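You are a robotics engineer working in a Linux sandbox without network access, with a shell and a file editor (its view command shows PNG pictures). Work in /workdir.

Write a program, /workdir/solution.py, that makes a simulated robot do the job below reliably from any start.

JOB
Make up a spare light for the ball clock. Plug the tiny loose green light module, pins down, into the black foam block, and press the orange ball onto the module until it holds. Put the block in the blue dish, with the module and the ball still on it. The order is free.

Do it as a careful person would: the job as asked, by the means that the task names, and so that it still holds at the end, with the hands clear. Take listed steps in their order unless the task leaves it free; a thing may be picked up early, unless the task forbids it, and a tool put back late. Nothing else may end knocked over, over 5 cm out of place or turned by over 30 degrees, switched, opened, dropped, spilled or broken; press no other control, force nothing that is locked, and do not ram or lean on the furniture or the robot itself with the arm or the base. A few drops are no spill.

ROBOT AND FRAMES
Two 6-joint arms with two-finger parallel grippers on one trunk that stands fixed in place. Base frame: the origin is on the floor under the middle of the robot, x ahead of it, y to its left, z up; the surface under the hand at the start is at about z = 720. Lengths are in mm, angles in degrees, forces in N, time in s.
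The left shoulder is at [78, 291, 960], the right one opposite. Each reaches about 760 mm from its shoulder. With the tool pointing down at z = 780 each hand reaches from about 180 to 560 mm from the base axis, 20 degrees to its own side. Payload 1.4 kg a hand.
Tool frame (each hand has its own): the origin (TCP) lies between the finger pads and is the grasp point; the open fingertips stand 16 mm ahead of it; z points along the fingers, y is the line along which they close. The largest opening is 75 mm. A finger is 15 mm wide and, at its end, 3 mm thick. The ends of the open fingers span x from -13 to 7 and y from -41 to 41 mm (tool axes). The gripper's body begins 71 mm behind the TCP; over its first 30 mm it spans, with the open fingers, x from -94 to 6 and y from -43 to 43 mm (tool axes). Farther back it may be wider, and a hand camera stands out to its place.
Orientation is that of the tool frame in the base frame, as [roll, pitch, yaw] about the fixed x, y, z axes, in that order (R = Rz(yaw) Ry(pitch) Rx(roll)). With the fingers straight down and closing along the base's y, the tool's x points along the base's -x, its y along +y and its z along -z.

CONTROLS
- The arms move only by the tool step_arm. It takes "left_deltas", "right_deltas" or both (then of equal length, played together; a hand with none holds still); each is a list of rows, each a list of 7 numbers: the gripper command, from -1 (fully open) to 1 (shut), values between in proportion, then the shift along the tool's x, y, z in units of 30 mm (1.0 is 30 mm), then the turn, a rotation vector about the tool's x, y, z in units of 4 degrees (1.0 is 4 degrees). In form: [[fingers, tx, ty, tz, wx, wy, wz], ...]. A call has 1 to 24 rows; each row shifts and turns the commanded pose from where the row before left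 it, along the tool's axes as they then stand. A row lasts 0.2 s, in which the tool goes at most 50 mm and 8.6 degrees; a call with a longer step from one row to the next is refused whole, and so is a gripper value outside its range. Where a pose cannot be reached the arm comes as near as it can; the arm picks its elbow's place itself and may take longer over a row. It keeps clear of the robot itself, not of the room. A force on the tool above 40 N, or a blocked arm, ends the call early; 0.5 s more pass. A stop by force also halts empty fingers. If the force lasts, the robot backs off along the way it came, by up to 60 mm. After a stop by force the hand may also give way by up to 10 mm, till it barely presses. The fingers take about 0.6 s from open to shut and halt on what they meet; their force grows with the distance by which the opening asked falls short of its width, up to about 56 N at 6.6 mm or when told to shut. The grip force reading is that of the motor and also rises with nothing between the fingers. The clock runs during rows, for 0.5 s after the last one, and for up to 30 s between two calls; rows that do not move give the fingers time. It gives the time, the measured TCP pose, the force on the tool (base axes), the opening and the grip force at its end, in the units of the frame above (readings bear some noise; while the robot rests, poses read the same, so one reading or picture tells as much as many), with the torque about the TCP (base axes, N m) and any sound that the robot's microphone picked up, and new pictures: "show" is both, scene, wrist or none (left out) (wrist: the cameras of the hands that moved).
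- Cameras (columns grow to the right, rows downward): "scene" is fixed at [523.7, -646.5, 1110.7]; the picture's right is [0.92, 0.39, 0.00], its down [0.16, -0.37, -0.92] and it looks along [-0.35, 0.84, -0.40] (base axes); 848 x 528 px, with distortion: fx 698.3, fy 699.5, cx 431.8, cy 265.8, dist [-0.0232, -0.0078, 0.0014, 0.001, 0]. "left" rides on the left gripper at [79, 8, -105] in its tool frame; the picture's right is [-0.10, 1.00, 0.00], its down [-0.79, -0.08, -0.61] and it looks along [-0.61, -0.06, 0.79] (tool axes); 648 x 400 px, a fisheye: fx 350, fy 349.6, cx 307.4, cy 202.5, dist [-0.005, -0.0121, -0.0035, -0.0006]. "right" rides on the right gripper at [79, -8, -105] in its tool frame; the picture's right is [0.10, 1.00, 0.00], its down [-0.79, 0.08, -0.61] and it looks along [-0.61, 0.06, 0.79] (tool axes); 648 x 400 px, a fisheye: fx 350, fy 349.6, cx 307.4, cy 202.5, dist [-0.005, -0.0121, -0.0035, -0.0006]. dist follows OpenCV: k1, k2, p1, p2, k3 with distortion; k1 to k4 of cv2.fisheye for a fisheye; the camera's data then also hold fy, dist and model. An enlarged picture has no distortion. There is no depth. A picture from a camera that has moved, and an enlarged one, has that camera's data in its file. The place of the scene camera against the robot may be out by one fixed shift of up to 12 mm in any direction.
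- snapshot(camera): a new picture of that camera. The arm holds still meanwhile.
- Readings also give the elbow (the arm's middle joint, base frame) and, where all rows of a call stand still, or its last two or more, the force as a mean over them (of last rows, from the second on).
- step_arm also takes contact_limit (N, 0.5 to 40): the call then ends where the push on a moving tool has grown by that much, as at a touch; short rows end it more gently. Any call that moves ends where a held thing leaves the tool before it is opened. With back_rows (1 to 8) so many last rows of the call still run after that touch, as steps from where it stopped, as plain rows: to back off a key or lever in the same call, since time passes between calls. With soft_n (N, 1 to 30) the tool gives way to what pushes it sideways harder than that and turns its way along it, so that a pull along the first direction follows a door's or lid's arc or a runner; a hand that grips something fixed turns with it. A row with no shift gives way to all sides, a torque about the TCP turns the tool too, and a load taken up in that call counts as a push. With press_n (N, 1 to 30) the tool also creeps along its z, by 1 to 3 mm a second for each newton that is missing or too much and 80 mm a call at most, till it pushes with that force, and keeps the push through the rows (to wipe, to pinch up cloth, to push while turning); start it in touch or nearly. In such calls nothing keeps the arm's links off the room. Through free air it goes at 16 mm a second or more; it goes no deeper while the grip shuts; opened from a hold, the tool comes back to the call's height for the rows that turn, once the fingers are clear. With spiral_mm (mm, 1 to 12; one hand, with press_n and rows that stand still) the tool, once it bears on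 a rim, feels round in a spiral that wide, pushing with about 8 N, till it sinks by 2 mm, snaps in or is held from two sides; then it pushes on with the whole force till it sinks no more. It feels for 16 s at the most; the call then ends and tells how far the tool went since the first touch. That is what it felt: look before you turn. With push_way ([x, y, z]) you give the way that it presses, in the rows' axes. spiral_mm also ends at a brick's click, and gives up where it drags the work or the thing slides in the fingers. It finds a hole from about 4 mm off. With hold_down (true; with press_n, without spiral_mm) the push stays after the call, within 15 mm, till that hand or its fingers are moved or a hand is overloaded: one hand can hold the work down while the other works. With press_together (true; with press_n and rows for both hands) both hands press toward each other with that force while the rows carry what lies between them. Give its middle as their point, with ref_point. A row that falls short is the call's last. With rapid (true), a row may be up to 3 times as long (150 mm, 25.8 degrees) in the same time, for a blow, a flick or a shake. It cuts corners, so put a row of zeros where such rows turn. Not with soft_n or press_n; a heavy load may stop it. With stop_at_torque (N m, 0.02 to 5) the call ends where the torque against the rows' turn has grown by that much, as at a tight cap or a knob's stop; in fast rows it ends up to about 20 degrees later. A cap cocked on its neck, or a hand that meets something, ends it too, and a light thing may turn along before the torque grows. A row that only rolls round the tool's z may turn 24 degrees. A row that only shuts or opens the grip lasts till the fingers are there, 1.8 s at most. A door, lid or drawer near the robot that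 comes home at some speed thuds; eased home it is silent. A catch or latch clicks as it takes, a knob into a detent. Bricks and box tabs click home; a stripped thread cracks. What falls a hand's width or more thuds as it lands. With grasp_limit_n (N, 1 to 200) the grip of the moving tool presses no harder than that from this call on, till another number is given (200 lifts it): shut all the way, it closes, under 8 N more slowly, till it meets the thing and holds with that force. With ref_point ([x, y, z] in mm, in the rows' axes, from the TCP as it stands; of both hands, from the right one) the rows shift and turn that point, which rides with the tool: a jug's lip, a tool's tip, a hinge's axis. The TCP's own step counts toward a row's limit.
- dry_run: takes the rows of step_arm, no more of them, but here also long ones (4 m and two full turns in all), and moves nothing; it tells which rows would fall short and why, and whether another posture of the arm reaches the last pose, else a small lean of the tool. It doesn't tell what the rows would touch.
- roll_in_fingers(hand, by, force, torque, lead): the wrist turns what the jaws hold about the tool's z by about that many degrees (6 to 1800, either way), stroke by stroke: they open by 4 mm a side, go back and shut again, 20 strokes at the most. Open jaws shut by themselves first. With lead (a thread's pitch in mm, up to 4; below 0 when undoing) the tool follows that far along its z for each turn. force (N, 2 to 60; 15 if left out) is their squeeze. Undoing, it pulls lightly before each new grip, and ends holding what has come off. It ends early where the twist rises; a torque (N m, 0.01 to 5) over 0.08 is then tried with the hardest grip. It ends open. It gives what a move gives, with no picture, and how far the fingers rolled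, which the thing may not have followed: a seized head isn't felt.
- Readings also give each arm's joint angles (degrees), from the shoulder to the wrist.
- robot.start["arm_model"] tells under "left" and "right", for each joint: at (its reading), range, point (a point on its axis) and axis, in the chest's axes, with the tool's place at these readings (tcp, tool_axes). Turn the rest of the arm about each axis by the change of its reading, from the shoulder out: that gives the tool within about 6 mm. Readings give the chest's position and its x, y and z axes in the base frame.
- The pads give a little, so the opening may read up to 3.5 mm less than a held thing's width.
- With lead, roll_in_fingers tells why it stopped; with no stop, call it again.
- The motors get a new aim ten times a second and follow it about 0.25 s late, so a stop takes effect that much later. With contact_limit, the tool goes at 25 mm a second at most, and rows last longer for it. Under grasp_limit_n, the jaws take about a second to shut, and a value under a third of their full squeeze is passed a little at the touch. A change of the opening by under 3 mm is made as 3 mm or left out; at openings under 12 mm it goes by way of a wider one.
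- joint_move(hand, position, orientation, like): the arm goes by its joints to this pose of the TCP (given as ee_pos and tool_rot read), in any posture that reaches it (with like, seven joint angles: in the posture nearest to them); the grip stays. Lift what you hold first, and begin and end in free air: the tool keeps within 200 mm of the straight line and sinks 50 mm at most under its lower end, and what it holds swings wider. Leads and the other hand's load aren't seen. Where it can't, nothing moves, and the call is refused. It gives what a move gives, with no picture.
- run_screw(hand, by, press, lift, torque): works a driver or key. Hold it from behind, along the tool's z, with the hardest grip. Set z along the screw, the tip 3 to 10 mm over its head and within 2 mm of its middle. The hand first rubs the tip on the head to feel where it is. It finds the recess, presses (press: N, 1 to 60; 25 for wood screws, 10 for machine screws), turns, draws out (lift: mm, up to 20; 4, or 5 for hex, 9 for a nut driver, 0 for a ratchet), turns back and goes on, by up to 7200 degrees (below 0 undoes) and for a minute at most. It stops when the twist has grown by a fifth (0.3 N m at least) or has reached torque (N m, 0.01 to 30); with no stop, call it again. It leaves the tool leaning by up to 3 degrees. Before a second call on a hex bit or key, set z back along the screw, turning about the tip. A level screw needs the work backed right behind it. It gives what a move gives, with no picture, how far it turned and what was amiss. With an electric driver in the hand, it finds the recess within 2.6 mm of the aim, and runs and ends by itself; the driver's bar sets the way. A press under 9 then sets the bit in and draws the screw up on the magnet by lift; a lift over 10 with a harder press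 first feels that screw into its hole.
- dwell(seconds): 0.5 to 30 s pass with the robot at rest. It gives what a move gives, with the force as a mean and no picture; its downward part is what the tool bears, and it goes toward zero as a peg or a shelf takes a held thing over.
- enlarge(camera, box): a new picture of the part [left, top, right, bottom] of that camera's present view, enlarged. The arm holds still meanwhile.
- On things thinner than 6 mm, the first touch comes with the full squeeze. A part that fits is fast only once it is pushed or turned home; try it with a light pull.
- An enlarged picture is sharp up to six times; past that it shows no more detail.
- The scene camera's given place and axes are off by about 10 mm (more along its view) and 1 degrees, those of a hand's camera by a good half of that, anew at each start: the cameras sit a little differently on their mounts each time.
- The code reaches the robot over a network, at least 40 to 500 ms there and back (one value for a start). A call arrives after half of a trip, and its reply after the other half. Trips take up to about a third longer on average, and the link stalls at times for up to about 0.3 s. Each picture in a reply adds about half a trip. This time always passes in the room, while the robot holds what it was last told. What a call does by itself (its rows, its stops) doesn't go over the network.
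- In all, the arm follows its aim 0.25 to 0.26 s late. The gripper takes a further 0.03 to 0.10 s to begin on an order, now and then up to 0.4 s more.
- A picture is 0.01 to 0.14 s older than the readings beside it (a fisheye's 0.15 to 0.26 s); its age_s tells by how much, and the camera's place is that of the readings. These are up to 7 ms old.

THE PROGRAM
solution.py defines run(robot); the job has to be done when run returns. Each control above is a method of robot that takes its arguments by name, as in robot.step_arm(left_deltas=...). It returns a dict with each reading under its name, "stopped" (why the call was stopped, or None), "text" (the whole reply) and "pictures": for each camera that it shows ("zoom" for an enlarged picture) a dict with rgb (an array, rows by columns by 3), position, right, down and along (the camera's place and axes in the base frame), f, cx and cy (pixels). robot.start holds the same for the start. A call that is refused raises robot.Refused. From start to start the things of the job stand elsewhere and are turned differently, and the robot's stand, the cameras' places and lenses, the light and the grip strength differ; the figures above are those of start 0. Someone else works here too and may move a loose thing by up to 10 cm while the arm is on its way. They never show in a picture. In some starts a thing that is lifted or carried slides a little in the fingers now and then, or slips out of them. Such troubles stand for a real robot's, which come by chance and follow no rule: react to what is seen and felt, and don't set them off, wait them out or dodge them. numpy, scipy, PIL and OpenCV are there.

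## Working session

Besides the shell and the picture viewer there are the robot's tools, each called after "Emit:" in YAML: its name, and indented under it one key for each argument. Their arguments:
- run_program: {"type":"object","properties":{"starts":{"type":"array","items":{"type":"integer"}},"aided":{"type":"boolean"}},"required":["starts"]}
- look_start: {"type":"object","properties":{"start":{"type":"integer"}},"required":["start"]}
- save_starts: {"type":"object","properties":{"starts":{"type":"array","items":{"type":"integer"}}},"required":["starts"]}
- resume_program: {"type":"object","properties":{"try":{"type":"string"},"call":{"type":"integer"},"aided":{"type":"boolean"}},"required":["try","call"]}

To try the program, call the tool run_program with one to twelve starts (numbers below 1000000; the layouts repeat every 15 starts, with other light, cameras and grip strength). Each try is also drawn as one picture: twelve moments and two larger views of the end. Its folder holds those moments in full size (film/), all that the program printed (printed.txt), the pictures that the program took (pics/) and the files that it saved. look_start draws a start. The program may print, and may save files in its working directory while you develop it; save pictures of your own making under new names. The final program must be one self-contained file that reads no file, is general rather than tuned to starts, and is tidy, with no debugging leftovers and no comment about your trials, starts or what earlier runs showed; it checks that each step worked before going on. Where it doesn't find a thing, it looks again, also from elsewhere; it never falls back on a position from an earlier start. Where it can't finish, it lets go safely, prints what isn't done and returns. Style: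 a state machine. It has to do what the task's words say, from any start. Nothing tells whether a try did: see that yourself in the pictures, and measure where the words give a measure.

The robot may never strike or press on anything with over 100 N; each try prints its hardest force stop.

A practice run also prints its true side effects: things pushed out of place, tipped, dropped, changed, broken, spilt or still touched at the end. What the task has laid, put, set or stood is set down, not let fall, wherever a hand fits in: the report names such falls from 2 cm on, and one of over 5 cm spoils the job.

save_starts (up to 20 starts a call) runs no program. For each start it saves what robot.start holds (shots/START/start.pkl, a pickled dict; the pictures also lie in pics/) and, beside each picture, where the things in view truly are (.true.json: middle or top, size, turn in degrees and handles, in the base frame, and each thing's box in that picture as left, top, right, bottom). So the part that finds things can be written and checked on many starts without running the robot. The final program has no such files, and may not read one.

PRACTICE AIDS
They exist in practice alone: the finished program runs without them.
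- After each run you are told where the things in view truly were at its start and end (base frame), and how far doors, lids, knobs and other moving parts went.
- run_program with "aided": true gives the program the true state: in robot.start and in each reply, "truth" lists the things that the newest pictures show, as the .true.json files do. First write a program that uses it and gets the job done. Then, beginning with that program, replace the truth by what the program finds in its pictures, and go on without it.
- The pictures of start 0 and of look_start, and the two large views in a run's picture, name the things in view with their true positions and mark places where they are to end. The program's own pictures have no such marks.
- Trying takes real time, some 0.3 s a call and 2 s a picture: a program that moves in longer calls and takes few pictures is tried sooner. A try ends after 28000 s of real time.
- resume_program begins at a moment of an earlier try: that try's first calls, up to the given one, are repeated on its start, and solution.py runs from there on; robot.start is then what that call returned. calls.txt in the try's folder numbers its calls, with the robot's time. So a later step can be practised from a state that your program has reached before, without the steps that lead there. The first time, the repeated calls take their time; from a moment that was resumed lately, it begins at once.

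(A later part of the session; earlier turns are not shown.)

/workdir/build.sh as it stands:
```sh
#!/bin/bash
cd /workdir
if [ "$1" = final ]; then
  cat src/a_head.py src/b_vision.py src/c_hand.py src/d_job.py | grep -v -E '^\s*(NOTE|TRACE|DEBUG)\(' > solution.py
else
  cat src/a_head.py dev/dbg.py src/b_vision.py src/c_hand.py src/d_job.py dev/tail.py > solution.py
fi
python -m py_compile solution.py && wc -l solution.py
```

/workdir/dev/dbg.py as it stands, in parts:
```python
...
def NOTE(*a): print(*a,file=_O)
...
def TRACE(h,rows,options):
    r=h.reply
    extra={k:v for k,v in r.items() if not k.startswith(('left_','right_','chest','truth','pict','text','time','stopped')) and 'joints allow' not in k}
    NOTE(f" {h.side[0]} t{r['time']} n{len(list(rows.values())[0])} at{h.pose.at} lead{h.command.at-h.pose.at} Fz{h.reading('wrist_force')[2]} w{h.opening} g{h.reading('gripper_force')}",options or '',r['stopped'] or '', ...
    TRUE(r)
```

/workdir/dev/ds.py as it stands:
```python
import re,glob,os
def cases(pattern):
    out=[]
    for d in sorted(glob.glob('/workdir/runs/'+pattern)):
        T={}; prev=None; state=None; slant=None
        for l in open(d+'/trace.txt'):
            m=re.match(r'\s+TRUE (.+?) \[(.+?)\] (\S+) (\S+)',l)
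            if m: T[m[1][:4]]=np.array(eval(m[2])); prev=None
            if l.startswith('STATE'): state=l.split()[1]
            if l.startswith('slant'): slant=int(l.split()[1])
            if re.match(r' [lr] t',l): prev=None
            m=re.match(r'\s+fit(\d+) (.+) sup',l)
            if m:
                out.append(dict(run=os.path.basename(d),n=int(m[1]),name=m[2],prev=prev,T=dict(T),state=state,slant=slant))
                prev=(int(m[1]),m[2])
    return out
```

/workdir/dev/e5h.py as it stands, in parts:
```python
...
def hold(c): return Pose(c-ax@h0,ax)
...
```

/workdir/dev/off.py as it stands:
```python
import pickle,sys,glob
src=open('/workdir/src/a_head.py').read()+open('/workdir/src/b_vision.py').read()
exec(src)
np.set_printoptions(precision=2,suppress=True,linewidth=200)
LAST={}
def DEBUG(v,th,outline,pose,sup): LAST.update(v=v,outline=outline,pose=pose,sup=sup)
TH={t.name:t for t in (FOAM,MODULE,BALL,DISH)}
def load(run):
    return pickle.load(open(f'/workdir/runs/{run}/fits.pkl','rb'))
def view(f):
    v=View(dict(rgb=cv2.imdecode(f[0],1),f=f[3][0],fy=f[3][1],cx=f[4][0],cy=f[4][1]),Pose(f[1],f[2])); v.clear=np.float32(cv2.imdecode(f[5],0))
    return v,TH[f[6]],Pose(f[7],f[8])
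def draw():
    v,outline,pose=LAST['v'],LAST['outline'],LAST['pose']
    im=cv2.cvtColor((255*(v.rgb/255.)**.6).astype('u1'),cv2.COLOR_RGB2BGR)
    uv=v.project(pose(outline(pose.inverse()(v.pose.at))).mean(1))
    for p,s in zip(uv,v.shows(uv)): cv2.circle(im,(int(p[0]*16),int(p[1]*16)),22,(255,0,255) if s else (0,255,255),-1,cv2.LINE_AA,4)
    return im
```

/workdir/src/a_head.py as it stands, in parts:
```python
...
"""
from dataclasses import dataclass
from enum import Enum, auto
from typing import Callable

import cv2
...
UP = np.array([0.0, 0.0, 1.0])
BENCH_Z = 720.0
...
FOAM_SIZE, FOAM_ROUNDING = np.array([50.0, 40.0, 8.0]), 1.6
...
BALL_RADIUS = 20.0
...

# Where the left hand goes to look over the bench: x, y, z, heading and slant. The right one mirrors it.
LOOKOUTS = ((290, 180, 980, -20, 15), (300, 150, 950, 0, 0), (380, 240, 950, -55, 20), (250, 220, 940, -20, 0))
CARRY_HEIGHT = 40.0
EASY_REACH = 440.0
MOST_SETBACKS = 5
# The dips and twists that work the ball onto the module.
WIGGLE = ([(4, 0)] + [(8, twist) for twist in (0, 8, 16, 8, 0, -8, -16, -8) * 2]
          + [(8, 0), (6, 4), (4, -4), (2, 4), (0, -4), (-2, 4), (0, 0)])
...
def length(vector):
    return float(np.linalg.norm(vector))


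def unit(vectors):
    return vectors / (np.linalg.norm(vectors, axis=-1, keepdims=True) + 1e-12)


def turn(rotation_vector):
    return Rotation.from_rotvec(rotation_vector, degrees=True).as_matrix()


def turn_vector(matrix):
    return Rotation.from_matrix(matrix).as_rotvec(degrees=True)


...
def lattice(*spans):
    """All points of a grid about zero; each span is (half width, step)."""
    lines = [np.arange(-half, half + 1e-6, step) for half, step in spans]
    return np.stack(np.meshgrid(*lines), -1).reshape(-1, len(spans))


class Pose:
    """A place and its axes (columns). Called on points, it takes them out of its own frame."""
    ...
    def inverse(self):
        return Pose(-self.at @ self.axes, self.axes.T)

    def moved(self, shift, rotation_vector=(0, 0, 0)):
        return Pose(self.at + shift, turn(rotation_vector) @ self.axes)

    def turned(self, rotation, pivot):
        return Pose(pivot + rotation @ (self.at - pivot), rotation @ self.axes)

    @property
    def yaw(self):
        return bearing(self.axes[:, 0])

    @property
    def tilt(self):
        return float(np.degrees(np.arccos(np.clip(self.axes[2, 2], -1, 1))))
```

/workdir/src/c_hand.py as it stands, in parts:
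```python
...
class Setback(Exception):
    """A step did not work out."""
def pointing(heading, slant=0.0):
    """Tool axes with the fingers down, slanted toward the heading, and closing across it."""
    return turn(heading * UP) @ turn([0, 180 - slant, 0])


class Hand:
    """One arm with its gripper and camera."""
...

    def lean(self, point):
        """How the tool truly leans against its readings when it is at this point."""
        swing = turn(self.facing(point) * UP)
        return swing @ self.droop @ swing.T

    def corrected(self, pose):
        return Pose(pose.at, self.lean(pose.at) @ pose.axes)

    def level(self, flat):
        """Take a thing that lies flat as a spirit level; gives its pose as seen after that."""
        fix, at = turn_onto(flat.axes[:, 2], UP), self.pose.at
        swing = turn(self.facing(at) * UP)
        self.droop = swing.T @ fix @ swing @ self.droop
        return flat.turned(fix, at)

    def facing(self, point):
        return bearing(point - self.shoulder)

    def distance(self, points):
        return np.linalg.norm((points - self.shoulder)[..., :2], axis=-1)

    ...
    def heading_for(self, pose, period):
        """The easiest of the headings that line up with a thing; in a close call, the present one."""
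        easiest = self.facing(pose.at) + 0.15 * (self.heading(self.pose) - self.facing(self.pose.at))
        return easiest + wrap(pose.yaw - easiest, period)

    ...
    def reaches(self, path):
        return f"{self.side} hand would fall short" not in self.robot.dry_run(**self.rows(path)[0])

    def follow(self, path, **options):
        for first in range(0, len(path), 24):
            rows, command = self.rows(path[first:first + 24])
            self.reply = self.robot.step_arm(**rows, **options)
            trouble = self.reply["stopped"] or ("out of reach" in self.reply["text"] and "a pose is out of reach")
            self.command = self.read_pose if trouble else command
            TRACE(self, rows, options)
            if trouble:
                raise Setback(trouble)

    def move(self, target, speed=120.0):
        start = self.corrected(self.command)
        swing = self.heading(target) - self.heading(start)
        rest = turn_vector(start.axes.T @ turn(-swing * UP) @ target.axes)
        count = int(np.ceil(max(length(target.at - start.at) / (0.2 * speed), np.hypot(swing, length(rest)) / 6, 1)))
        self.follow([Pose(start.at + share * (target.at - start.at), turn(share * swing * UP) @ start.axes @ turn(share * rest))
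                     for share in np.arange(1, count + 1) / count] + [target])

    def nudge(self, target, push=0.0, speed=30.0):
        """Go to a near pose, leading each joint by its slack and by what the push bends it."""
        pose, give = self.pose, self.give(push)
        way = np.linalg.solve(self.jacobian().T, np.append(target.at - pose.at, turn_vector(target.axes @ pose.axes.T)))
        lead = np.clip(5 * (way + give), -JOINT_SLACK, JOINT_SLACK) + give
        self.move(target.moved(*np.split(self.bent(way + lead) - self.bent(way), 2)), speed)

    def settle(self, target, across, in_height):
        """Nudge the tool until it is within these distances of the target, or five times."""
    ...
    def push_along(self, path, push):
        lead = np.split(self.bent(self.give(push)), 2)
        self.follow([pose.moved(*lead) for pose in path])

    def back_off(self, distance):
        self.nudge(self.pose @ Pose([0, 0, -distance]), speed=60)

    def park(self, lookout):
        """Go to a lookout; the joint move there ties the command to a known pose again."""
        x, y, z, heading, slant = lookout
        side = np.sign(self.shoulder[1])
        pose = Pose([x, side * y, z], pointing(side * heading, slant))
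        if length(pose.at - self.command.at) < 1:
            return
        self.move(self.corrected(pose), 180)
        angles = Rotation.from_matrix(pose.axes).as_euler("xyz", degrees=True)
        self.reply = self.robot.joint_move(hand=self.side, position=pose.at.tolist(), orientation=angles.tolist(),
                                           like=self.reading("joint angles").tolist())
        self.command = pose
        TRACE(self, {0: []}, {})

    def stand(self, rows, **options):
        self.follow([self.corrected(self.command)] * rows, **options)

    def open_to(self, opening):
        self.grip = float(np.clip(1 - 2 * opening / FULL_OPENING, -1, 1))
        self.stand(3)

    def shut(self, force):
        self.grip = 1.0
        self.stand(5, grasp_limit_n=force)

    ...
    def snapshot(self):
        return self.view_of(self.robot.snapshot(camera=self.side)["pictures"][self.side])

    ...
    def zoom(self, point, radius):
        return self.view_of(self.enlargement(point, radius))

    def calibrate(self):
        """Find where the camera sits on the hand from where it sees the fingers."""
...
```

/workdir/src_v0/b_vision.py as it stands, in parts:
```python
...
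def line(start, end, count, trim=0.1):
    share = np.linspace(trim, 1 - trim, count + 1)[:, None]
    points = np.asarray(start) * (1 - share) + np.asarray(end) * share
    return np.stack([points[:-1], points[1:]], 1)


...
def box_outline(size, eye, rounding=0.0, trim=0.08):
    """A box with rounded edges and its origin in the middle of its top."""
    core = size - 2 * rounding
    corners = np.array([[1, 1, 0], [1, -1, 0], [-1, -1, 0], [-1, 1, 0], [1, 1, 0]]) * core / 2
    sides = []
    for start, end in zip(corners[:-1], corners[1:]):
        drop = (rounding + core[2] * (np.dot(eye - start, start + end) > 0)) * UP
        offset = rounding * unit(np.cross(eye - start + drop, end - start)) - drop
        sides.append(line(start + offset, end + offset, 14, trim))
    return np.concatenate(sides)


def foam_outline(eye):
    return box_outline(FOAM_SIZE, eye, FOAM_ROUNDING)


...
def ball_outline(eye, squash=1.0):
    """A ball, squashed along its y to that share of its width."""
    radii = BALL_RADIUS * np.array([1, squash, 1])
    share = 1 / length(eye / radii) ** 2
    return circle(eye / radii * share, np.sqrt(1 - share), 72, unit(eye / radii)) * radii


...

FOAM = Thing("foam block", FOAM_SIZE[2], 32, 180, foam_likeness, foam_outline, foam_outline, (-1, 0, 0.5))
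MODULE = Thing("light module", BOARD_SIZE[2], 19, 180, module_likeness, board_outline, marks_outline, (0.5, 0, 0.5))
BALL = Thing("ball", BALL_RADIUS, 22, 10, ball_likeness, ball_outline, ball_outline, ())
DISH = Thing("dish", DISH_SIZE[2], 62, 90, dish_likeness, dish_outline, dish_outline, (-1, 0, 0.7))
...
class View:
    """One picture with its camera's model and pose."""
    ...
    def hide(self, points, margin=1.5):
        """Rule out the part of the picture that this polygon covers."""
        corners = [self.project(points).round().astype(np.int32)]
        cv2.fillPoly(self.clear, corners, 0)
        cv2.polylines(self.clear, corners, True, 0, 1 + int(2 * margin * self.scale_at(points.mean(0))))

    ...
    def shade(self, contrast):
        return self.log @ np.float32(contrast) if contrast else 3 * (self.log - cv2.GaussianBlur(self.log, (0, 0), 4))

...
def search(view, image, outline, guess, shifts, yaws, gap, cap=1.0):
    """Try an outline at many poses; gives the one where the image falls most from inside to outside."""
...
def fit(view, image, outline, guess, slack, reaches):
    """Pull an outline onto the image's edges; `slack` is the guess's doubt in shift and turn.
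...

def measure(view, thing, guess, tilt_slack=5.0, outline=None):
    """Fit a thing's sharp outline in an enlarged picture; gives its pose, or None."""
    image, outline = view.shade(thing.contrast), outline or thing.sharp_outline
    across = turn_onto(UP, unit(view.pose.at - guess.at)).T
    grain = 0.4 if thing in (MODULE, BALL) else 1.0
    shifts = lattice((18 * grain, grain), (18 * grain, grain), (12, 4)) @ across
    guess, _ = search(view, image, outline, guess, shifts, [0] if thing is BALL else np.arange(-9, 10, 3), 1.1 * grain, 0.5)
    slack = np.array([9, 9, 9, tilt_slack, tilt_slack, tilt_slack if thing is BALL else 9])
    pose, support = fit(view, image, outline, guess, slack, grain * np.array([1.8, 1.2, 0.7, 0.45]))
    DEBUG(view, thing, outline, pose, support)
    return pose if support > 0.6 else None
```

```bash
cd /workdir && mkdir -p src_v1 && cp src/* src_v1/ && python - <<'E'
import re
def sub(path,old,new):
    s=open(path).read(); assert s.count(old)==1,(path,old,s.count(old)); open(path,'w').write(s.replace(old,new))
a,b,c='src/a_head.py','src/b_vision.py','src/c_hand.py'
sub(a,'from dataclasses import dataclass\n','from contextlib import suppress\nfrom dataclasses import dataclass\n')
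sub(a,'from typing import Callable\n','from itertools import product\nfrom typing import Callable\n')
sub(a,'''# Where the left hand goes to look over the bench: x, y, z, heading and slant. The right one mirrors it.
''','''# Where the left hand looks over the bench, and where it waits: x, y, z, heading, slant. The right one mirrors it.
''')
sub(a,'''CARRY_HEIGHT = 40.0
EASY_REACH = 440.0
MOST_SETBACKS = 5
''','''ASIDE = (215, 330, 950, -15, 0)
CLEARANCE = 18.0
EASY_REACH = 430.0
ELBOW_ROOM = 310.0
MOST_PRESSES = 10
MOST_SETBACKS = 8
''')
sub(b,'''    sides = []
    for start, end in zip(corners[:-1], corners[1:]):
        drop = (rounding + core[2] * (np.dot(eye - start, start + end) > 0)) * UP
        offset = rounding * unit(np.cross(eye - start + drop, end - start)) - drop
        sides.append(line(start + offset, end + offset, 14, trim))
    return np.concatenate(sides)


def foam_outline(eye):
    return box_outline(FOAM_SIZE, eye, FOAM_ROUNDING)
''','''    ring, sides = [], []
    for start, end in zip(corners[:-1], corners[1:]):
        drop = (rounding + core[2] * (np.dot(eye - start, start + end) > 0)) * UP
        ring += [start - drop, end - drop]
    for start, end in zip(ring, ring[1:] + ring[:1]):
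        upright = start[2] != end[2]
        if length(end - start) > 0 and (rounding or not upright):
            offset = rounding * unit(np.cross(eye - start, end - start))
            sides.append(line(start + offset, end + offset, 4 if upright else 14, trim))
    return np.concatenate(sides)


def foam_outline(eye):
    return box_outline(FOAM_SIZE, eye, FOAM_ROUNDING, 0.04)
''')
sub(b,'(-1, 0, 0.5))','(-1, 0, 0.85))')
s=open(b).read().rstrip('\n')+'''


def agreement(view, thing, at):
    """The share of a level thing's outline that finds edges when it is put just there, however it is turned."""
    image, shifts = view.shade(()), lattice((1.5, 0.75), (1.5, 0.75), (0, 1))
    pose, _ = search(view, image, thing.outline, Pose(at), shifts, np.arange(0, thing.symmetry, 2), 0.7, 0.3)
    pose, support = fit(view, image, thing.outline, pose, np.array([1, 1, 0.5, 1, 1, 3]), (1.2, 0.7, 0.45))
    DEBUG(view, thing, thing.outline, pose, support)
    return support


'''
open(b,'w').write(s)
sub(c,'''            rows, command = self.rows(path[first:first + 24])
            self.reply = self.robot.step_arm(**rows, **options)
            trouble = self.reply["stopped"] or ("out of reach" in self.reply["text"] and "a pose is out of reach")
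            self.command = self.read_pose if trouble else command
            TRACE(self, rows, options)
            if trouble:
                raise Setback(trouble)
''','''            if not self.reaches(path[first:first + 24]):
                raise Setback(f"a pose is out of the {self.side} hand's reach")
            rows, command = self.rows(path[first:first + 24])
            self.reply = self.robot.step_arm(**rows, **options)
            self.command = self.read_pose if self.reply["stopped"] else command
            TRACE(self, rows, options)
            if self.reply["stopped"]:
                raise Setback(self.reply["stopped"])
''')
sub(c,'''        self.move(self.corrected(pose), 180)
''','''        with suppress(Setback):
            self.move(self.corrected(pose), 180)
''')
sub(c,'''    def lean(self, point):''','''    @property
    def heard_snap(self):
        return "snap" in str(self.reply.get("heard"))

    def lean(self, point):''')
E
cat > dev/t7.py <<'E'
exec(open('/workdir/dev/off.py').read()); exec(open('/workdir/dev/ds.py').read())
C=[c for c in cases(sys.argv[1]) if c['name']=='foam block' and c['prev'] and c['prev'][1]!='foam block']
cache={}; R={}
for c in C:
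    ball=c['prev'][1]=='ball'
    tg=c['T']['ping' if ball else 'ligh']-c['T']['blac']
    hang=c['T']['blac'][2]>727
    if not hang and tg[2]<(28 if ball else 8)+5: continue
    if c['run'] not in cache: cache={c['run']:load(c['run'])}
    F=cache[c['run']]; v,th,p=view(F[c['n']-1]); held=F[c['prev'][0]-1][7]
    s=agreement(v,FOAM,held-(3.1+20*ball)*UP)
    R.setdefault((ball,hang),[]).append(s)
    if hang and s<.8 or not hang and s>.5: print(c['run'],c['n'],ball,hang,tg,round(s,2))
for k,v in R.items(): print(k,len(v),np.percentile(v,[0,10,50,90,100]))
E
time python dev/t7.py '03[34]_*'; cat dev/t_coarse.py | head -40
```

```text
033_start2 11 False False [ 6. -5. 24.] 0.58
033_start2 13 False False [-1.  0. 14.] 0.76
033_start2 17 False False [-1.  0. 14.] 0.68
033_start2 21 False False [-1.  1. 15.] 0.71
033_start2 25 False False [-1.  1. 15.] 0.64
033_start2 38 True False [ 0.  0. 40.] 0.79
033_start2 40 True False [ 1.  1. 40.] 0.69
033_start2 46 True True [ 0.  0. 27.] 0.74
034_start0 14 False False [-7.  0. 23.] 0.59
034_start0 16 False False [ 0.  0. 14.] 0.58
034_start0 30 True False [-2. -2. 37.] 0.68
034_start0 38 True True [ 0.  0. 28.] 0.72
034_start1 9 False False [-53.  15.  40.] 0.62
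034_start1 19 False False [-1.  1. 16.] 0.56
034_start1 35 True False [ 1.  0. 41.] 0.59
034_start1 49 True False [ 1.  0. 36.] 0.65
034_start1 65 True False [-1.  1. 37.] 0.57
034_start1 77 True False [ 0.  0. 37.] 0.51
034_start1 81 True False [-1.  0. 38.] 0.55
034_start1 89 True False [ 0.  1. 36.] 0.59
034_start1 105 True False [ 0. -1. 37.] 0.79
034_start10 14 False False [ 0.  7. 21.] 0.77
034_start10 16 False False [ 0.  1. 16.] 0.77
034_start10 37 True False [-1. -1. 39.] 0.53
034_start11 11 False False [ 4.  4. 21.] 0.61
034_start11 13 False False [ 1.  2. 15.] 0.75
034_start11 25 True False [ 3.  5. 40.] 0.66
034_start11 27 True False [ 1.  3. 38.] 0.77
034_start12 13 False False [ 4. -4. 23.] 0.53
034_start12 15 False False [ 0.  1. 15.] 0.64
034_start12 27 True False [ 1.  1. 41.] 0.61
034_start12 35 True True [ 0.  0. 27.] 0.44
034_start4 11 False False [-4. -5. 22.] 0.57
034_start4 13 False False [ 1.  1. 16.] 0.75
034_start4 27 True False [-3. -2. 43.] 0.88
034_start4 31 True False [-2. -2. 42.] 0.91
034_start4 37 True True [-1.  0. 27.] 0.56
034_start5 11 False False [ 2. -2. 22.] 0.67
034_start5 13 False False [-1.  0. 14.] 0.66
034_start5 17 False True [0. 0. 8.] 0.76
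034_start5 27 True False [-1. -2. 39.] 0.52
034_start5 31 True False [-1. -3. 38.] 0.53
034_start5 39 True False [-3. -7. 37.] 0.59
034_start5 57 True False [ 1.  0. 39.] 0.69
034_start5 61 True False [ 1.  0. 39.] 0.67
034_start5 65 True False [ 0. -1. 40.] 0.64
034_start6 11 False False [-2.  1. 23.] 0.67
034_start6 13 False False [-1.  0. 15.] 0.79
034_start6 25 True False [-2. -5. 42.] 0.7
034_start6 27 True False [-3. -2. 38.] 0.7
034_start6 35 True False [ 0. -2. 37.] 0.8
034_start6 39 True False [-2. -2. 38.] 0.86
034_start6 43 True False [ 0.  0. 38.] 0.61
034_start6 47 True False [ 0.  0. 38.] 0.69
034_start6 51 True False [ 0.  1. 39.] 0.73
034_start6 55 True False [-1. -1. 39.] 0.73
034_start6 59 True False [-1. -1. 36.] 0.7
034_start6 63 True False [-1.  0. 38.] 0.73
034_start6 67 True False [-1.  0. 38.] 0.75
034_start6 71 True False [-1. -1. 37.] 0.73
034_start6 79 True False [-1. -1. 38.] 0.82
034_start6 89 True False [-2. -2. 41.] 0.71
034_start6 91 True False [-2. -2. 40.] 0.71
034_start7 11 False False [-6. -1. 23.] 0.69
034_start7 13 False False [ 0.  0. 14.] 0.62
034_start7 27 True False [-1. -2. 37.] 0.62
034_start7 41 True True [ 1. -1. 27.] 0.41
034_start8 19 False False [-34. -35.  45.] 0.54
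034_start8 21 False False [ 0. -4. 24.] 0.65
034_start8 23 False False [ 0.  0. 16.] 0.55
034_start8 35 True False [-1.  3. 39.] 0.67
034_start8 37 True False [ 0.  1. 38.] 0.58
034_start9 13 False False [ 0. -1. 14.] 0.76
(False, np.False_) 47 [0.   0.09 0.56 0.75 0.79]
(False, np.True_) 12 [0.76 0.98 1.   1.   1.  ]
(True, np.False_) 69 [0.29 0.38 0.57 0.77 0.91]
(True, np.True_) 28 [0.41 0.68 0.97 1.   1.  ]
import sys,pickle,json,time
exec(open('/workdir/src/a_head.py').read()+open('/workdir/src/b_vision.py').read())
def DEBUG(*a): pass
def toolpose(r,h): return Pose(r[h+'_ee_pos'],Rotation.from_euler('xyz',r[h+'_tool_rot'],degrees=True).as_matrix())
def hide_fingers(v,tool,w):
    for side in (1,-1):
        v.hide(tool((np.vstack([[8,30,-65],FINGER,[-60,0,-33],[-60,30,-70]])+[0,w/2,0])*[1,side,1]))
def calib(r,h,pic):
    v=View(pic); tool=toolpose(r,h); w=r[h+'_width']; im=v.shade((-.5,-.3,-.2)); o=lambda e:fingers_outline(w)
    p,s=search(v,im,o,tool,lattice((20,1.25),(20,1.25),(20,4))@v.pose.axes.T,[0],1.4,.3)
    p,s=fit(v,im,o,p,np.array([5,5,5,1,1,1]),(2.5,1.5,.8,.5))
    return p.inverse()@v.pose,s
NAMES={FOAM:'black foam block',MODULE:'light module from the foam block',BALL:'ping pong ball',DISH:'blue dish'}
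if __name__=='__main__':
  t0=time.time()
  for s in range(int(sys.argv[1]),int(sys.argv[2])):
    r=pickle.load(open(f'/workdir/shots/{s}/start.pkl','rb')); T={}
    for c in r['pictures']:
        for o in json.load(open(f'/workdir/shots/{s}/pics/000_{c}.true.json'))['things']:
            if o['centre'][0]<700: T.setdefault(o['name'],o)
    out=f'{s:2d}'
    for c in ('scene','left','right'):
        if c=='scene': v=View(r['pictures'][c]); out+=' |'
        else:
            eye,sup=calib(r,c,r['pictures'][c]); v=View(r['pictures'][c],toolpose(r,c)@eye); hide_fingers(v,toolpose(r,c),75); out+=f' |{sup:.1f}'
        for th,n in NAMES.items():
            p,sc=spot(v,th)
            e=length(p.at[:2]-T[n]['centre'][:2]) if p else 0
            out+='     -' if p is None else f" {e:2.0f}{'!' if e>45 else '/'}{min(99,sc*100):2.0f}"
    print(out,flush=True)
  print(time.time()-t0)
real	0m15.643s
user	0m14.841s
sys	0m0.360s
```

```bash
cd /workdir && python - <<'E'
s=open('src/b_vision.py').read(); i=s.index('def agreement'); open('src/b_vision.py','w').write(s[:i])
E
cat > dev/t7.py <<'E'
exec(open('/workdir/dev/off.py').read()); exec(open('/workdir/dev/ds.py').read())
C=[c for c in cases(sys.argv[1]) if c['name']=='foam block' and c['prev'] and c['prev'][1]!='foam block']
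cache={}; R={}
for c in C:
    ball=c['prev'][1]=='ball'
    tg=c['T']['ping' if ball else 'ligh']-c['T']['blac']-(27 if ball else 8)*UP
    hang=c['T']['blac'][2]>727
    if not hang and tg[2]<9: continue
    if c['run'] not in cache: cache={c['run']:load(c['run'])}
    F=cache[c['run']]; v,th,p=view(F[c['n']-1]); held=F[c['prev'][0]-1][7]
    g=Pose(held-(3.1+20*ball)*UP,turn(p.yaw*UP))
    measure(v,FOAM,g,.4); gap=g.at-LAST['pose'].at
    R.setdefault((ball,hang),[]).append([gap[2]-tg[2],length((gap-tg)[:2]),LAST['sup']])
    if abs(gap[2]-tg[2])>3 or LAST['sup']<.65: print(c['run'],c['n'],ball,hang,c['T']['blac'][2],tg,gap,round(LAST['sup'],2))
for k,v in R.items(): print(k,len(v),*np.percentile(v,[0,10,50,90,100],axis=0).T)
E
time python dev/t7.py '03[34]_*'
```

```text
033_start2 9 False False 724.0 [54. 61. 34.] [17.04 16.82 -3.26] 0.0
033_start2 50 True True 739.0 [0. 0. 1.] [1.91 2.61 0.86] 0.6
034_start0 12 False False 724.0 [-21. -32.  31.] [ -4.58 -19.94   0.8 ] 0.16
034_start0 42 True True 739.0 [ 1. -1.  0.] [ 0.27 -2.28 -2.7 ] 0.62
034_start1 9 False False 724.0 [-53.  15.  32.] [-20.88   1.18  -6.85] 0.04
034_start1 15 False False 724.0 [-56.   6.  28.] [  9.15  -9.57 -12.1 ] 0.0
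034_start10 12 False False 724.0 [33. 45. 31.] [18.61 13.27 -7.46] 0.11
034_start11 9 False False 724.0 [12. 73. 32.] [ 3.57 13.36 -4.08] 0.0
034_start12 11 False False 724.0 [-85.  27.  28.] [-10.58  13.25 -11.98] 0.04
034_start3 11 False False 724.0 [42. 55. 29.] [17.25 14.93  3.09] 0.0
034_start3 17 False False 724.0 [42. 54. 30.] [10.74 11.35  4.56] 0.0
034_start3 23 False False 724.0 [41. 60. 30.] [ 3.46 19.21  8.43] 0.0
034_start3 29 False False 724.0 [43. 52. 29.] [10.99 16.16  3.63] 0.04
034_start3 35 False False 724.0 [43. 56. 29.] [15.23 11.18  6.86] 0.04
034_start4 9 False False 724.0 [-74. -12.  32.] [-16.99 -11.6    1.63] 0.04
034_start5 9 False False 724.0 [71. 15. 36.] [13.06 -3.98 -7.66] 0.0
034_start5 77 True True 731.0 [1. 0. 0.] [2.01 7.44 0.23] 0.51
034_start6 9 False False 724.0 [-69.  20.  30.] [-21.05   5.23  -7.92] 0.0
034_start6 101 True True 742.0 [0. 0. 1.] [ -4.86 -10.05   8.99] 0.76
034_start7 9 False False 724.0 [-32.  14.  32.] [-18.02  -8.17   0.95] 0.22
034_start8 9 False False 724.0 [-55.  41.  31.] [-3.38 18.16  3.24] 0.13
034_start8 19 False False 724.0 [-34. -35.  37.] [ -2.38   6.93 -14.29] 0.0
034_start9 9 False False 724.0 [81. 36. 35.] [ 21.12   8.26 -10.31] 0.09
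(False, np.False_) 31 [-51.29 -40.1  -25.44   0.23   0.98] [ 0.23  0.5  34.97 60.97 75.68] [0.   0.   0.11 1.   1.  ]
(False, np.True_) 12 [-0.36 -0.29  0.04  0.59  0.68] [0.05 0.07 0.19 0.37 0.47] [0.84 0.96 1.   1.   1.  ]
(True, np.False_) 69 [-2.13 -1.52 -1.04 -0.56 -0.07] [0.22 0.48 1.04 1.67 2.03] [0.75 0.83 0.85 0.98 1.  ]
(True, np.True_) 28 [-2.7  -1.19 -0.07  0.72  7.99] [ 0.49  0.8   3.09  5.44 11.17] [0.51 0.64 0.74 0.86 0.9 ]
real	0m30.865s
user	0m27.798s
sys	0m2.264s
```

```bash
cd /workdir && python - <<'E'
def sub(path,old,new):
    s=open(path).read(); assert s.count(old)==1,(path,old,s.count(old)); open(path,'w').write(s.replace(old,new))
b='src/b_vision.py'
sub(b,'def measure(view, thing, guess, tilt_slack=5.0, outline=None):','def measure(view, thing, guess, tilt_slack, outline=None, least_support=0.6):')
sub(b,'support > 0.6 else','support > least_support else')
E
cat > src/d_job.py <<'E'
# ---------------------------------------------------------------- handling

@dataclass(frozen=True)
class Grasp:
    hold: tuple      # the thing's origin in the tool frame
    period: float    # the turn after which the same grasp serves again
    opening: float
    force: float
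    width: float     # a smaller opening means that the thing is not held


GRASPS = {FOAM: Grasp((0, 0, 9), 90, 68, 7, 28),
          MODULE: Grasp((0, 0, 13.3), 180, 31, 15, 17),
          BALL: Grasp((-3, 0, 6), 1, 58, 7, 28)}
PARTS = (FOAM, MODULE, BALL)


def apart(points, other):
    return np.linalg.norm((points - other)[..., :2], axis=-1)


def off_track(point, start, end):
    """How far a point lies beside the straight way from start to end."""
    way = (end - start) * [1, 1, 0]
    return apart(start + np.clip((point - start) @ way / (way @ way + 1e-9), 0, 1) * way, point)


class Workbench:
    """What is known about the things, and the ways of looking at, carrying and joining them."""

    def __init__(self, robot):
        self.robot = robot
        self.hands = [Hand(robot, side) for side in ("left", "right")]
        self.hand = self.hands[0]
        self.places = {}        # where each thing was last seen at rest
        self.stack = [FOAM]     # the parts that hold together, from the bottom up
        self.held = None        # the thing between the fingers
        self.hold = None        # its pose in the tool frame
        self.pickup = None      # the tool's readings where it was taken

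    def base(self, thing):
        """How high over the bench a thing rests."""
        return sum(part.height for part in self.stack[:self.stack.index(thing)]) if thing in self.stack else 0.0

    def top_of(self, thing):
        return self.stack[-1] if thing in self.stack else thing

    def in_view(self):
        return [thing for thing in (*PARTS, DISH) if thing is self.top_of(thing)]

    def remember(self, thing, pose):
        """Note where a thing is, and with it the parts that it is joined to."""
        foot = pose.moved(-(self.base(thing) + thing.height) * UP)
        for part in self.stack if thing in self.stack else [thing]:
            self.places[part] = foot.moved((self.base(part) + part.height) * UP)

    def nearest_hand(self, *points):
        return min(self.hands, key=lambda hand: hand.distance(np.array(points)).max())

    # ---- looking

    def locate(self, things, near=None):
        """Find things roughly, by what the three cameras agree on."""
        views = [hand.snapshot() for hand in self.hands] + [View(self.robot.snapshot(camera="scene")["pictures"]["scene"])]
        self.past_load(views[self.hands.index(self.hand)])
        for thing in things:
            hits = [hit for hit in (spot(view, thing, near, self.base(thing)) for view in views) if hit[0]]
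            NOTE("locate", thing.name, [(pose.at[:2], round(score, 2)) for pose, score in hits])
            groups = [[hit for hit in hits if apart(hit[0].at, pose.at) < 70] for pose, _ in hits]
            group = max(groups, key=lambda group: sum(score for _, score in group), default=[])
            if sum(score for _, score in group) < 0.85:
                raise Setback(f"the {thing.name} is not in sight")
            self.remember(thing, Pose(np.mean([pose.at for pose, _ in group], 0), max(group, key=lambda hit: hit[1])[0].axes))

    def close_look(self, thing, guess):
        return measure(self.past_load(self.hand.zoom(guess.at, thing.radius + 8)), thing, guess, 5 if thing is MODULE else 2)

    def sight(self, thing):
        """Look at a thing with the working hand's camera; gives how far it is from where it was thought to be."""
        hand, thing = self.hand, self.top_of(thing)
        guess = self.places[thing]
        pose, _ = spot(self.past_load(hand.snapshot()), thing, guess.at, guess.at[2] - thing.height - BENCH_Z)
        pose = self.close_look(thing, pose or guess)
        if pose is None:
            self.locate([thing], guess.at)
            return np.inf
        self.remember(thing, hand.level(pose) if thing is MODULE else pose)
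        return apart(pose.at, guess.at)

    def held_outline(self, eye):
        if self.held is BALL:
            return ball_outline(eye, min(1.0, (self.hand.opening + 0.6) / (2 * BALL_RADIUS)))
        return self.held.sharp_outline(eye)

    def past_load(self, view):
        """The view with what the hand carries ruled out."""
        if self.held:
            pose = self.hand.pose @ self.hold
            view.hide(pose(self.held.outline(pose.inverse()(view.pose.at))[:, 0]))
        return view

    def gripping(self):
        return self.held is not None and self.hand.opening > GRASPS[self.held].width

    def check_hold(self, view=None):
        """Make sure that the thing is still between the fingers, and measure how it sits there."""
        hand, pose = self.hand, self.hand.pose @ self.hold
        if not self.gripping():
            raise Setback(f"the {self.held.name} is not between the fingers")
        if self.held is not FOAM:
            pose = measure(view or hand.zoom(pose.at, 30), self.held, pose, 0.01 if self.held is BALL else 5, self.held_outline)
            if pose is None:
                raise Setback(f"the {self.held.name} has shifted in the fingers")
            self.hold = hand.pose.inverse() @ pose
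            NOTE("hold", self.hold.at, turn_vector(self.hold.axes))

    # ---- carrying

    def grasp_pose(self, thing, slant, at=None):
        pose, grasp = self.places[thing], GRASPS[thing]
        heading = self.hand.heading_for(pose, grasp.period)
        at = pose.at if at is None else at
        axes = pointing(heading + self.hand.facing(at) - self.hand.facing(pose.at), slant)
        return Pose(at - axes @ grasp.hold, axes)

    def least_slant(self, thing, goal):
        """The most upright grasp that leaves the arm some room, both where the thing is and at its goal."""
        hand, at = self.hand, self.places[thing].at
        for room, slant in product((30, 10), sorted(range(-20, 46, 5), key=abs)):
            path = []
            for end in at, np.append(goal[:2], at[2]):
                pose, ahead = self.grasp_pose(thing, slant, end), turn(hand.facing(end) * UP)[:, 0]
                path += [pose @ Pose([0, 0, -90]), pose.moved(room * ahead + 40 * UP), pose.moved(-room * ahead)]
            if hand.reaches(path):
                return slant
        raise Setback(f"the {thing.name} is out of reach")

    def close_in(self, thing, slant):
        """Bring the open fingers round a thing, looking at it on the way; false if it was not where it seemed."""
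        hand = self.hand
        for gap, tolerance in ((90, 50), (45, 12)):
            hand.move(self.grasp_pose(thing, slant) @ Pose([0, 0, -gap]))
            if self.sight(thing) > tolerance:
                return False
        hand.open_to(GRASPS[thing].opening)
        hand.settle(self.grasp_pose(thing, slant) @ Pose([0, 0, -10 - thing.height]), 2, 3)
        if self.sight(thing) > 7:
            return False
        hand.settle(self.grasp_pose(thing, slant) @ Pose([0, 0, -5]), 1.5, 3)
        hand.settle(self.grasp_pose(thing, slant), 2.5, 0.8 if thing is MODULE else 2)
        return True

    def pick(self, thing, goal):
        self.hand = hand = self.nearest_hand(self.places[thing].at, goal)
        self.hands[hand is self.hands[0]].park(ASIDE)
        for _ in range(5):
            slant = self.least_slant(thing, goal)
            NOTE("slant", slant)
            if self.close_in(thing, slant):
                break
            hand.back_off(max(0.0, self.places[thing].at[2] + 80 - hand.pose.at[2]))
        else:
            raise Setback(f"the hand cannot get to the {thing.name}")
        hand.shut(GRASPS[thing].force)
        self.held, self.pickup = thing, hand.read_pose
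        self.hold = hand.pose.inverse() @ (Pose(self.places[BALL].at, hand.pose.axes) if thing is BALL else self.places[thing])
        self.check_hold()

    def carrying_to(self, point):
        """The tool's pose that has the held thing at this point, as upright as it was taken."""
        hand = self.hand
        swing = hand.facing(point) - hand.facing(self.pickup(self.hold.at))
        axes = hand.lean(point) @ turn(swing * UP) @ self.pickup.axes
        return Pose(point - axes @ self.hold.at, axes)

    def carry(self, goal):
        """Take the held thing to over a point, just high enough to clear what is in the way."""
        hand, start = self.hand, self.hand.pose(self.hold.at)
        tops = [self.base(thing) + thing.height + {MODULE: 5, BALL: BALL_RADIUS}.get(thing, 0) for thing in self.in_view()
                if thing is not self.top_of(self.held) and off_track(self.places[thing].at, start, goal) < thing.radius + 55]
        height = self.places[self.held].at[2] + max([FOAM.height, *tops]) + CLEARANCE
        if start[2] < height - 8:
            hand.nudge(hand.pose.moved((height - start[2]) * UP))
        hand.move(self.carrying_to(np.append(goal[:2], height)), 70)

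    def bring_to(self, target):
        """Carry the held thing to beside its target, where it does not hide it, and look at that."""
        hand = self.hand
        for _ in range(5):
            at = self.places[target].at
            across = turn(hand.heading(self.carrying_to(at)) * UP)
            side = np.sign((hand.pose.at - at) @ across[:, 1])
            self.carry(at + across @ [15, side * (self.top_of(target).radius + 30), 0])
            self.check_hold()
            if self.sight(target) < 45:
                return self.carry(self.places[target].at)
        raise Setback(f"the {target.name} is not where it seemed to be")

    def set_down(self, tool):
        """Lower the held thing to this pose and on until it is borne, then let go of it."""
        hand = self.hand
        hand.settle(tool.moved(8 * UP), 2.5, 4)
        for depth in range(0, 21, 3):
            hand.nudge(tool.moved(-depth * UP), 0.5)
            if hand.pose.at[2] > tool.at[2] - depth + 2.5:
                break
        self.let_go()

    def let_go(self):
        self.held = None
        self.hand.open_to(np.clip(self.hand.opening + 18, 38, 68))
        self.hand.back_off(70)

    def work_spot(self):
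        """A free place for the foam block that the hands reach with ease; None if its own place will do."""
        at, loose = self.places[FOAM].at, PARTS[len(self.stack):]
        spots = np.vstack([at, lattice((80, 10), (200, 10), (0, 1)) + [ELBOW_ROOM + 80, 0, at[2]]])
        cost = 0.1 * apart(spots, at) + 2 * np.maximum(ELBOW_ROOM - spots[:, 0], 0)
        for part, weight in zip(loose, (1, 0.6)):
            hand = self.nearest_hand(self.places[part].at)
            for reach in EASY_REACH, max(EASY_REACH, hand.distance(self.places[part].at) - 40):
                cost += weight / 2 * np.maximum(hand.distance(spots) - reach, 0)
        for thing in (*loose, DISH):
            cost += 4 * np.maximum(thing.radius + 70 - apart(spots, self.places[thing].at), 0)
        NOTE("spot", at, cost[0], spots[cost.argmin()], cost.min())
        return spots[cost.argmin()] if cost.min() < cost[0] - 35 else None

    # ---- joining

    def seat(self, foam):
        """Where the held part's origin is when it is home on the block."""
        return foam.at + (MODULE.height + BALL.height * (self.held is BALL)) * UP

    def gap_to(self, foam):
        return self.hand.pose(self.hold.at) - self.seat(foam)

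    def over_seat(self, shift):
        """The tool's pose that has the held part so far from its seat."""
        point = self.seat(self.places[FOAM]) + shift
        if self.held is BALL:
            return self.carrying_to(point)
        return Pose(point, turn(self.hand.heading_for(self.places[FOAM], 180) * UP)) @ self.hold.inverse()

    def foam_under_hand(self, guess, **options):
        """Measure the held part and the foam block below it in one picture; gives the block's pose, or None."""
        view = self.hand.zoom((guess.at + self.hand.pose(self.hold.at)) / 2, 44)
        self.check_hold(view)
        return measure(self.past_load(view), FOAM, Pose(guess.at, turn(guess.yaw * UP)), 0.4, **options)

    def compare(self):
        """Measure how far the held part is from its seat."""
        foam = self.foam_under_hand(self.places[FOAM])
        if foam is None:
            raise Setback("the foam block is no longer under the hand")
        self.remember(FOAM, foam)
        NOTE("gap", self.gap_to(foam) @ turn(self.hand.facing(foam.at) * UP))
        return self.gap_to(foam)

    def lifts_foam(self):
        """Raise the held part, and see whether the block comes up with it."""
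        hand, rest = self.hand, self.places[FOAM]
        hand.nudge(hand.pose.moved((CLEARANCE - self.gap_to(rest)[2]).clip(0) * UP))
        foam = self.foam_under_hand(rest.moved(self.gap_to(rest)), least_support=0.45)
        NOTE("pull", foam and self.gap_to(foam))
        return foam is not None and length(self.gap_to(foam) * [0.5, 0.5, 1]) < CLEARANCE / 2

    def push_module_home(self, gap, push):
        if length(gap[:2]) < 1.5:
            self.hand.push_along([self.hand.pose] * 4, 1.5 * push)

    def work_ball_home(self, gap, push):
        """The hole fits the lamp's collar closely: dip its overhanging side beside the collar, draw that
        against the collar while twisting, and set the ball upright over it."""
        hand = self.hand
        for side in (0, 0, 0), (-0.8, 0, 0), (0.4, 0.7, 0), (0.4, -0.7, 0):
            if hand.heard_snap or length(gap[:2]) > 2.2:
                break
            tool = self.carrying_to(hand.pose(self.hold.at))
            hole, over = tool(self.hold.at) - BALL_RADIUS * UP, unit(gap * [1, 1, 0] + 1.5 * np.array(side))
            hand.push_along([tool.turned(turn(dip * np.cross(UP, over)) @ turn(twist * UP), hole).moved(-5 * over)
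                             for dip, twist in WIGGLE], push)
            gap = self.compare()


# ---------------------------------------------------------------- state machine

class State(Enum):
    SURVEY = auto()
    FETCH_FOAM = auto()
    PICK_PART = auto()
    BRING_PART = auto()
    PRESS_PART = auto()
    PULL_PART = auto()
    LEAVE_PART = auto()
    PICK_LIGHT = auto()
    PUT_IN_DISH = auto()
    CHECK = auto()
    RECOVER = auto()
    PUT_BACK = auto()
    DONE = auto()


class Job(Workbench):
    """Each state is the method of its name; it checks its own work and gives the next state.

    The module, and after it the ball, goes through the states from PICK_PART to LEAVE_PART."""

    def __init__(self, robot):
        super().__init__(robot)
        self.setbacks = 0
        self.presses = 0
        self.trim = np.zeros(3)
        self.may_fetch = True
        self.may_retry = False

    def survey(self):
        for hand in sorted(self.hands, key=lambda hand: hand is not self.hand):
            hand.park(LOOKOUTS[self.setbacks % len(LOOKOUTS)])
            if not hand.calibrated:
                hand.calibrate()
        self.locate(self.in_view())
        if BALL in self.stack:
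            return State.PICK_LIGHT
        return State.FETCH_FOAM if self.may_fetch and self.work_spot() is not None else State.PICK_PART

    def fetch_foam(self):
        spot = self.work_spot()
        self.pick(FOAM, spot)
        self.carry(spot)
        self.set_down(self.carrying_to(np.append(spot[:2], self.places[FOAM].at[2])))
        self.may_fetch = False
        return State.SURVEY

    def pick_part(self):
        self.may_fetch = True
        self.pick(PARTS[len(self.stack)], self.places[FOAM].at)
        self.may_retry = True
        return State.BRING_PART

    def bring_part(self):
        self.bring_to(FOAM)
        self.hand.move(self.over_seat(22 * UP), 70)
        self.hand.settle(self.over_seat(14 * UP), 3, 4)
        if self.held is BALL:
            self.hand.shut(25)
        self.compare()
        self.presses, self.trim = 0, np.zeros(3)
        return State.PRESS_PART

    def press_part(self):
        hover, push_home = (11, self.work_ball_home) if self.held is BALL else (7, self.push_module_home)
        self.hand.settle(self.over_seat(hover * UP), 1.5, 2)
        self.compare()
        self.hand.nudge(self.over_seat(self.trim), 0.8)
        gap = self.compare()
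        self.trim = np.clip(self.trim - 0.3 * gap * [1, 1, 0], -2, 2)
        push_home(gap, 6 + self.presses / 2)
        self.presses += 1
        return State.PULL_PART

    def pull_part(self):
        if self.lifts_foam():
            return State.LEAVE_PART
        if self.presses >= MOST_PRESSES:
            raise Setback(f"the {self.held.name} does not go home")
        return State.PRESS_PART

    def leave_part(self):
        self.stack.append(self.held)
        self.remember(FOAM, self.places[FOAM])
        self.set_down(self.over_seat(0))
        return State.SURVEY

    def pick_light(self):
        self.pick(BALL, self.places[DISH].at)
        self.hand.shut(20)
        return State.PUT_IN_DISH

    def put_in_dish(self):
        self.bring_to(DISH)
        dish = self.close_look(DISH, self.places[DISH])
        if dish is None:
            raise Setback("the dish is no longer under the hand")
        self.places[DISH] = dish
        self.set_down(self.carrying_to(dish.at + (self.base(BALL) + BALL.height + 1 - DISH.height) * UP))
        return State.CHECK

    def check(self):
        self.places[BALL] = self.places[DISH].moved(10 * UP)
        self.sight(DISH)
        self.sight(BALL)
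        offset = self.places[BALL].at - self.places[DISH].at
        NOTE("check", offset)
        return State.DONE

    def recover(self):
        """A part that is still in hand gets a second try before it is put back."""
        self.hand.stand(10)
        may_retry, self.may_retry = self.may_retry, False
        if may_retry and self.gripping() and self.held not in self.stack:
            return State.LEAVE_PART if self.lifts_foam() else State.BRING_PART
        return State.PUT_BACK

    def put_back(self):
        """Set down what is still held where it came from, and get clear of the bench."""
        if self.gripping():
            self.carry(self.places[self.held].at)
            self.set_down(self.carrying_to(self.places[self.held].at))
        elif self.held or self.hand.pose.at[2] < BENCH_Z + 75:
            self.let_go()
        return State.SURVEY

    def give_up(self):
        with suppress(Setback, self.robot.Refused):
            self.put_back()
        with suppress(Setback, self.robot.Refused):
            if self.held:
                height = self.hand.pose(self.hold.at)[2] - self.places[self.held].at[2]
                self.set_down(self.hand.pose.moved(-height * UP))
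        steps = ("the module is not plugged into the foam block", "the ball is not on the module", "the block is not in the dish")
        print("Not done: " + "; ".join(steps[len(self.stack) - 1:]) + ".")

    def run(self):
        state = State.SURVEY
        while state is not State.DONE:
            try:
                NOTE("STATE", state.name)
                state = getattr(self, state.name.lower())()
            except (Setback, self.robot.Refused) as trouble:
                print(f"{state.name}: {trouble}")
                self.setbacks += 1
                if self.setbacks > MOST_SETBACKS:
                    return self.give_up()
                state = State.RECOVER
        print("The spare light stands in the dish.")


def run(robot):
    Job(robot).run()
E
./build.sh
```

```text
1060 solution.py
```

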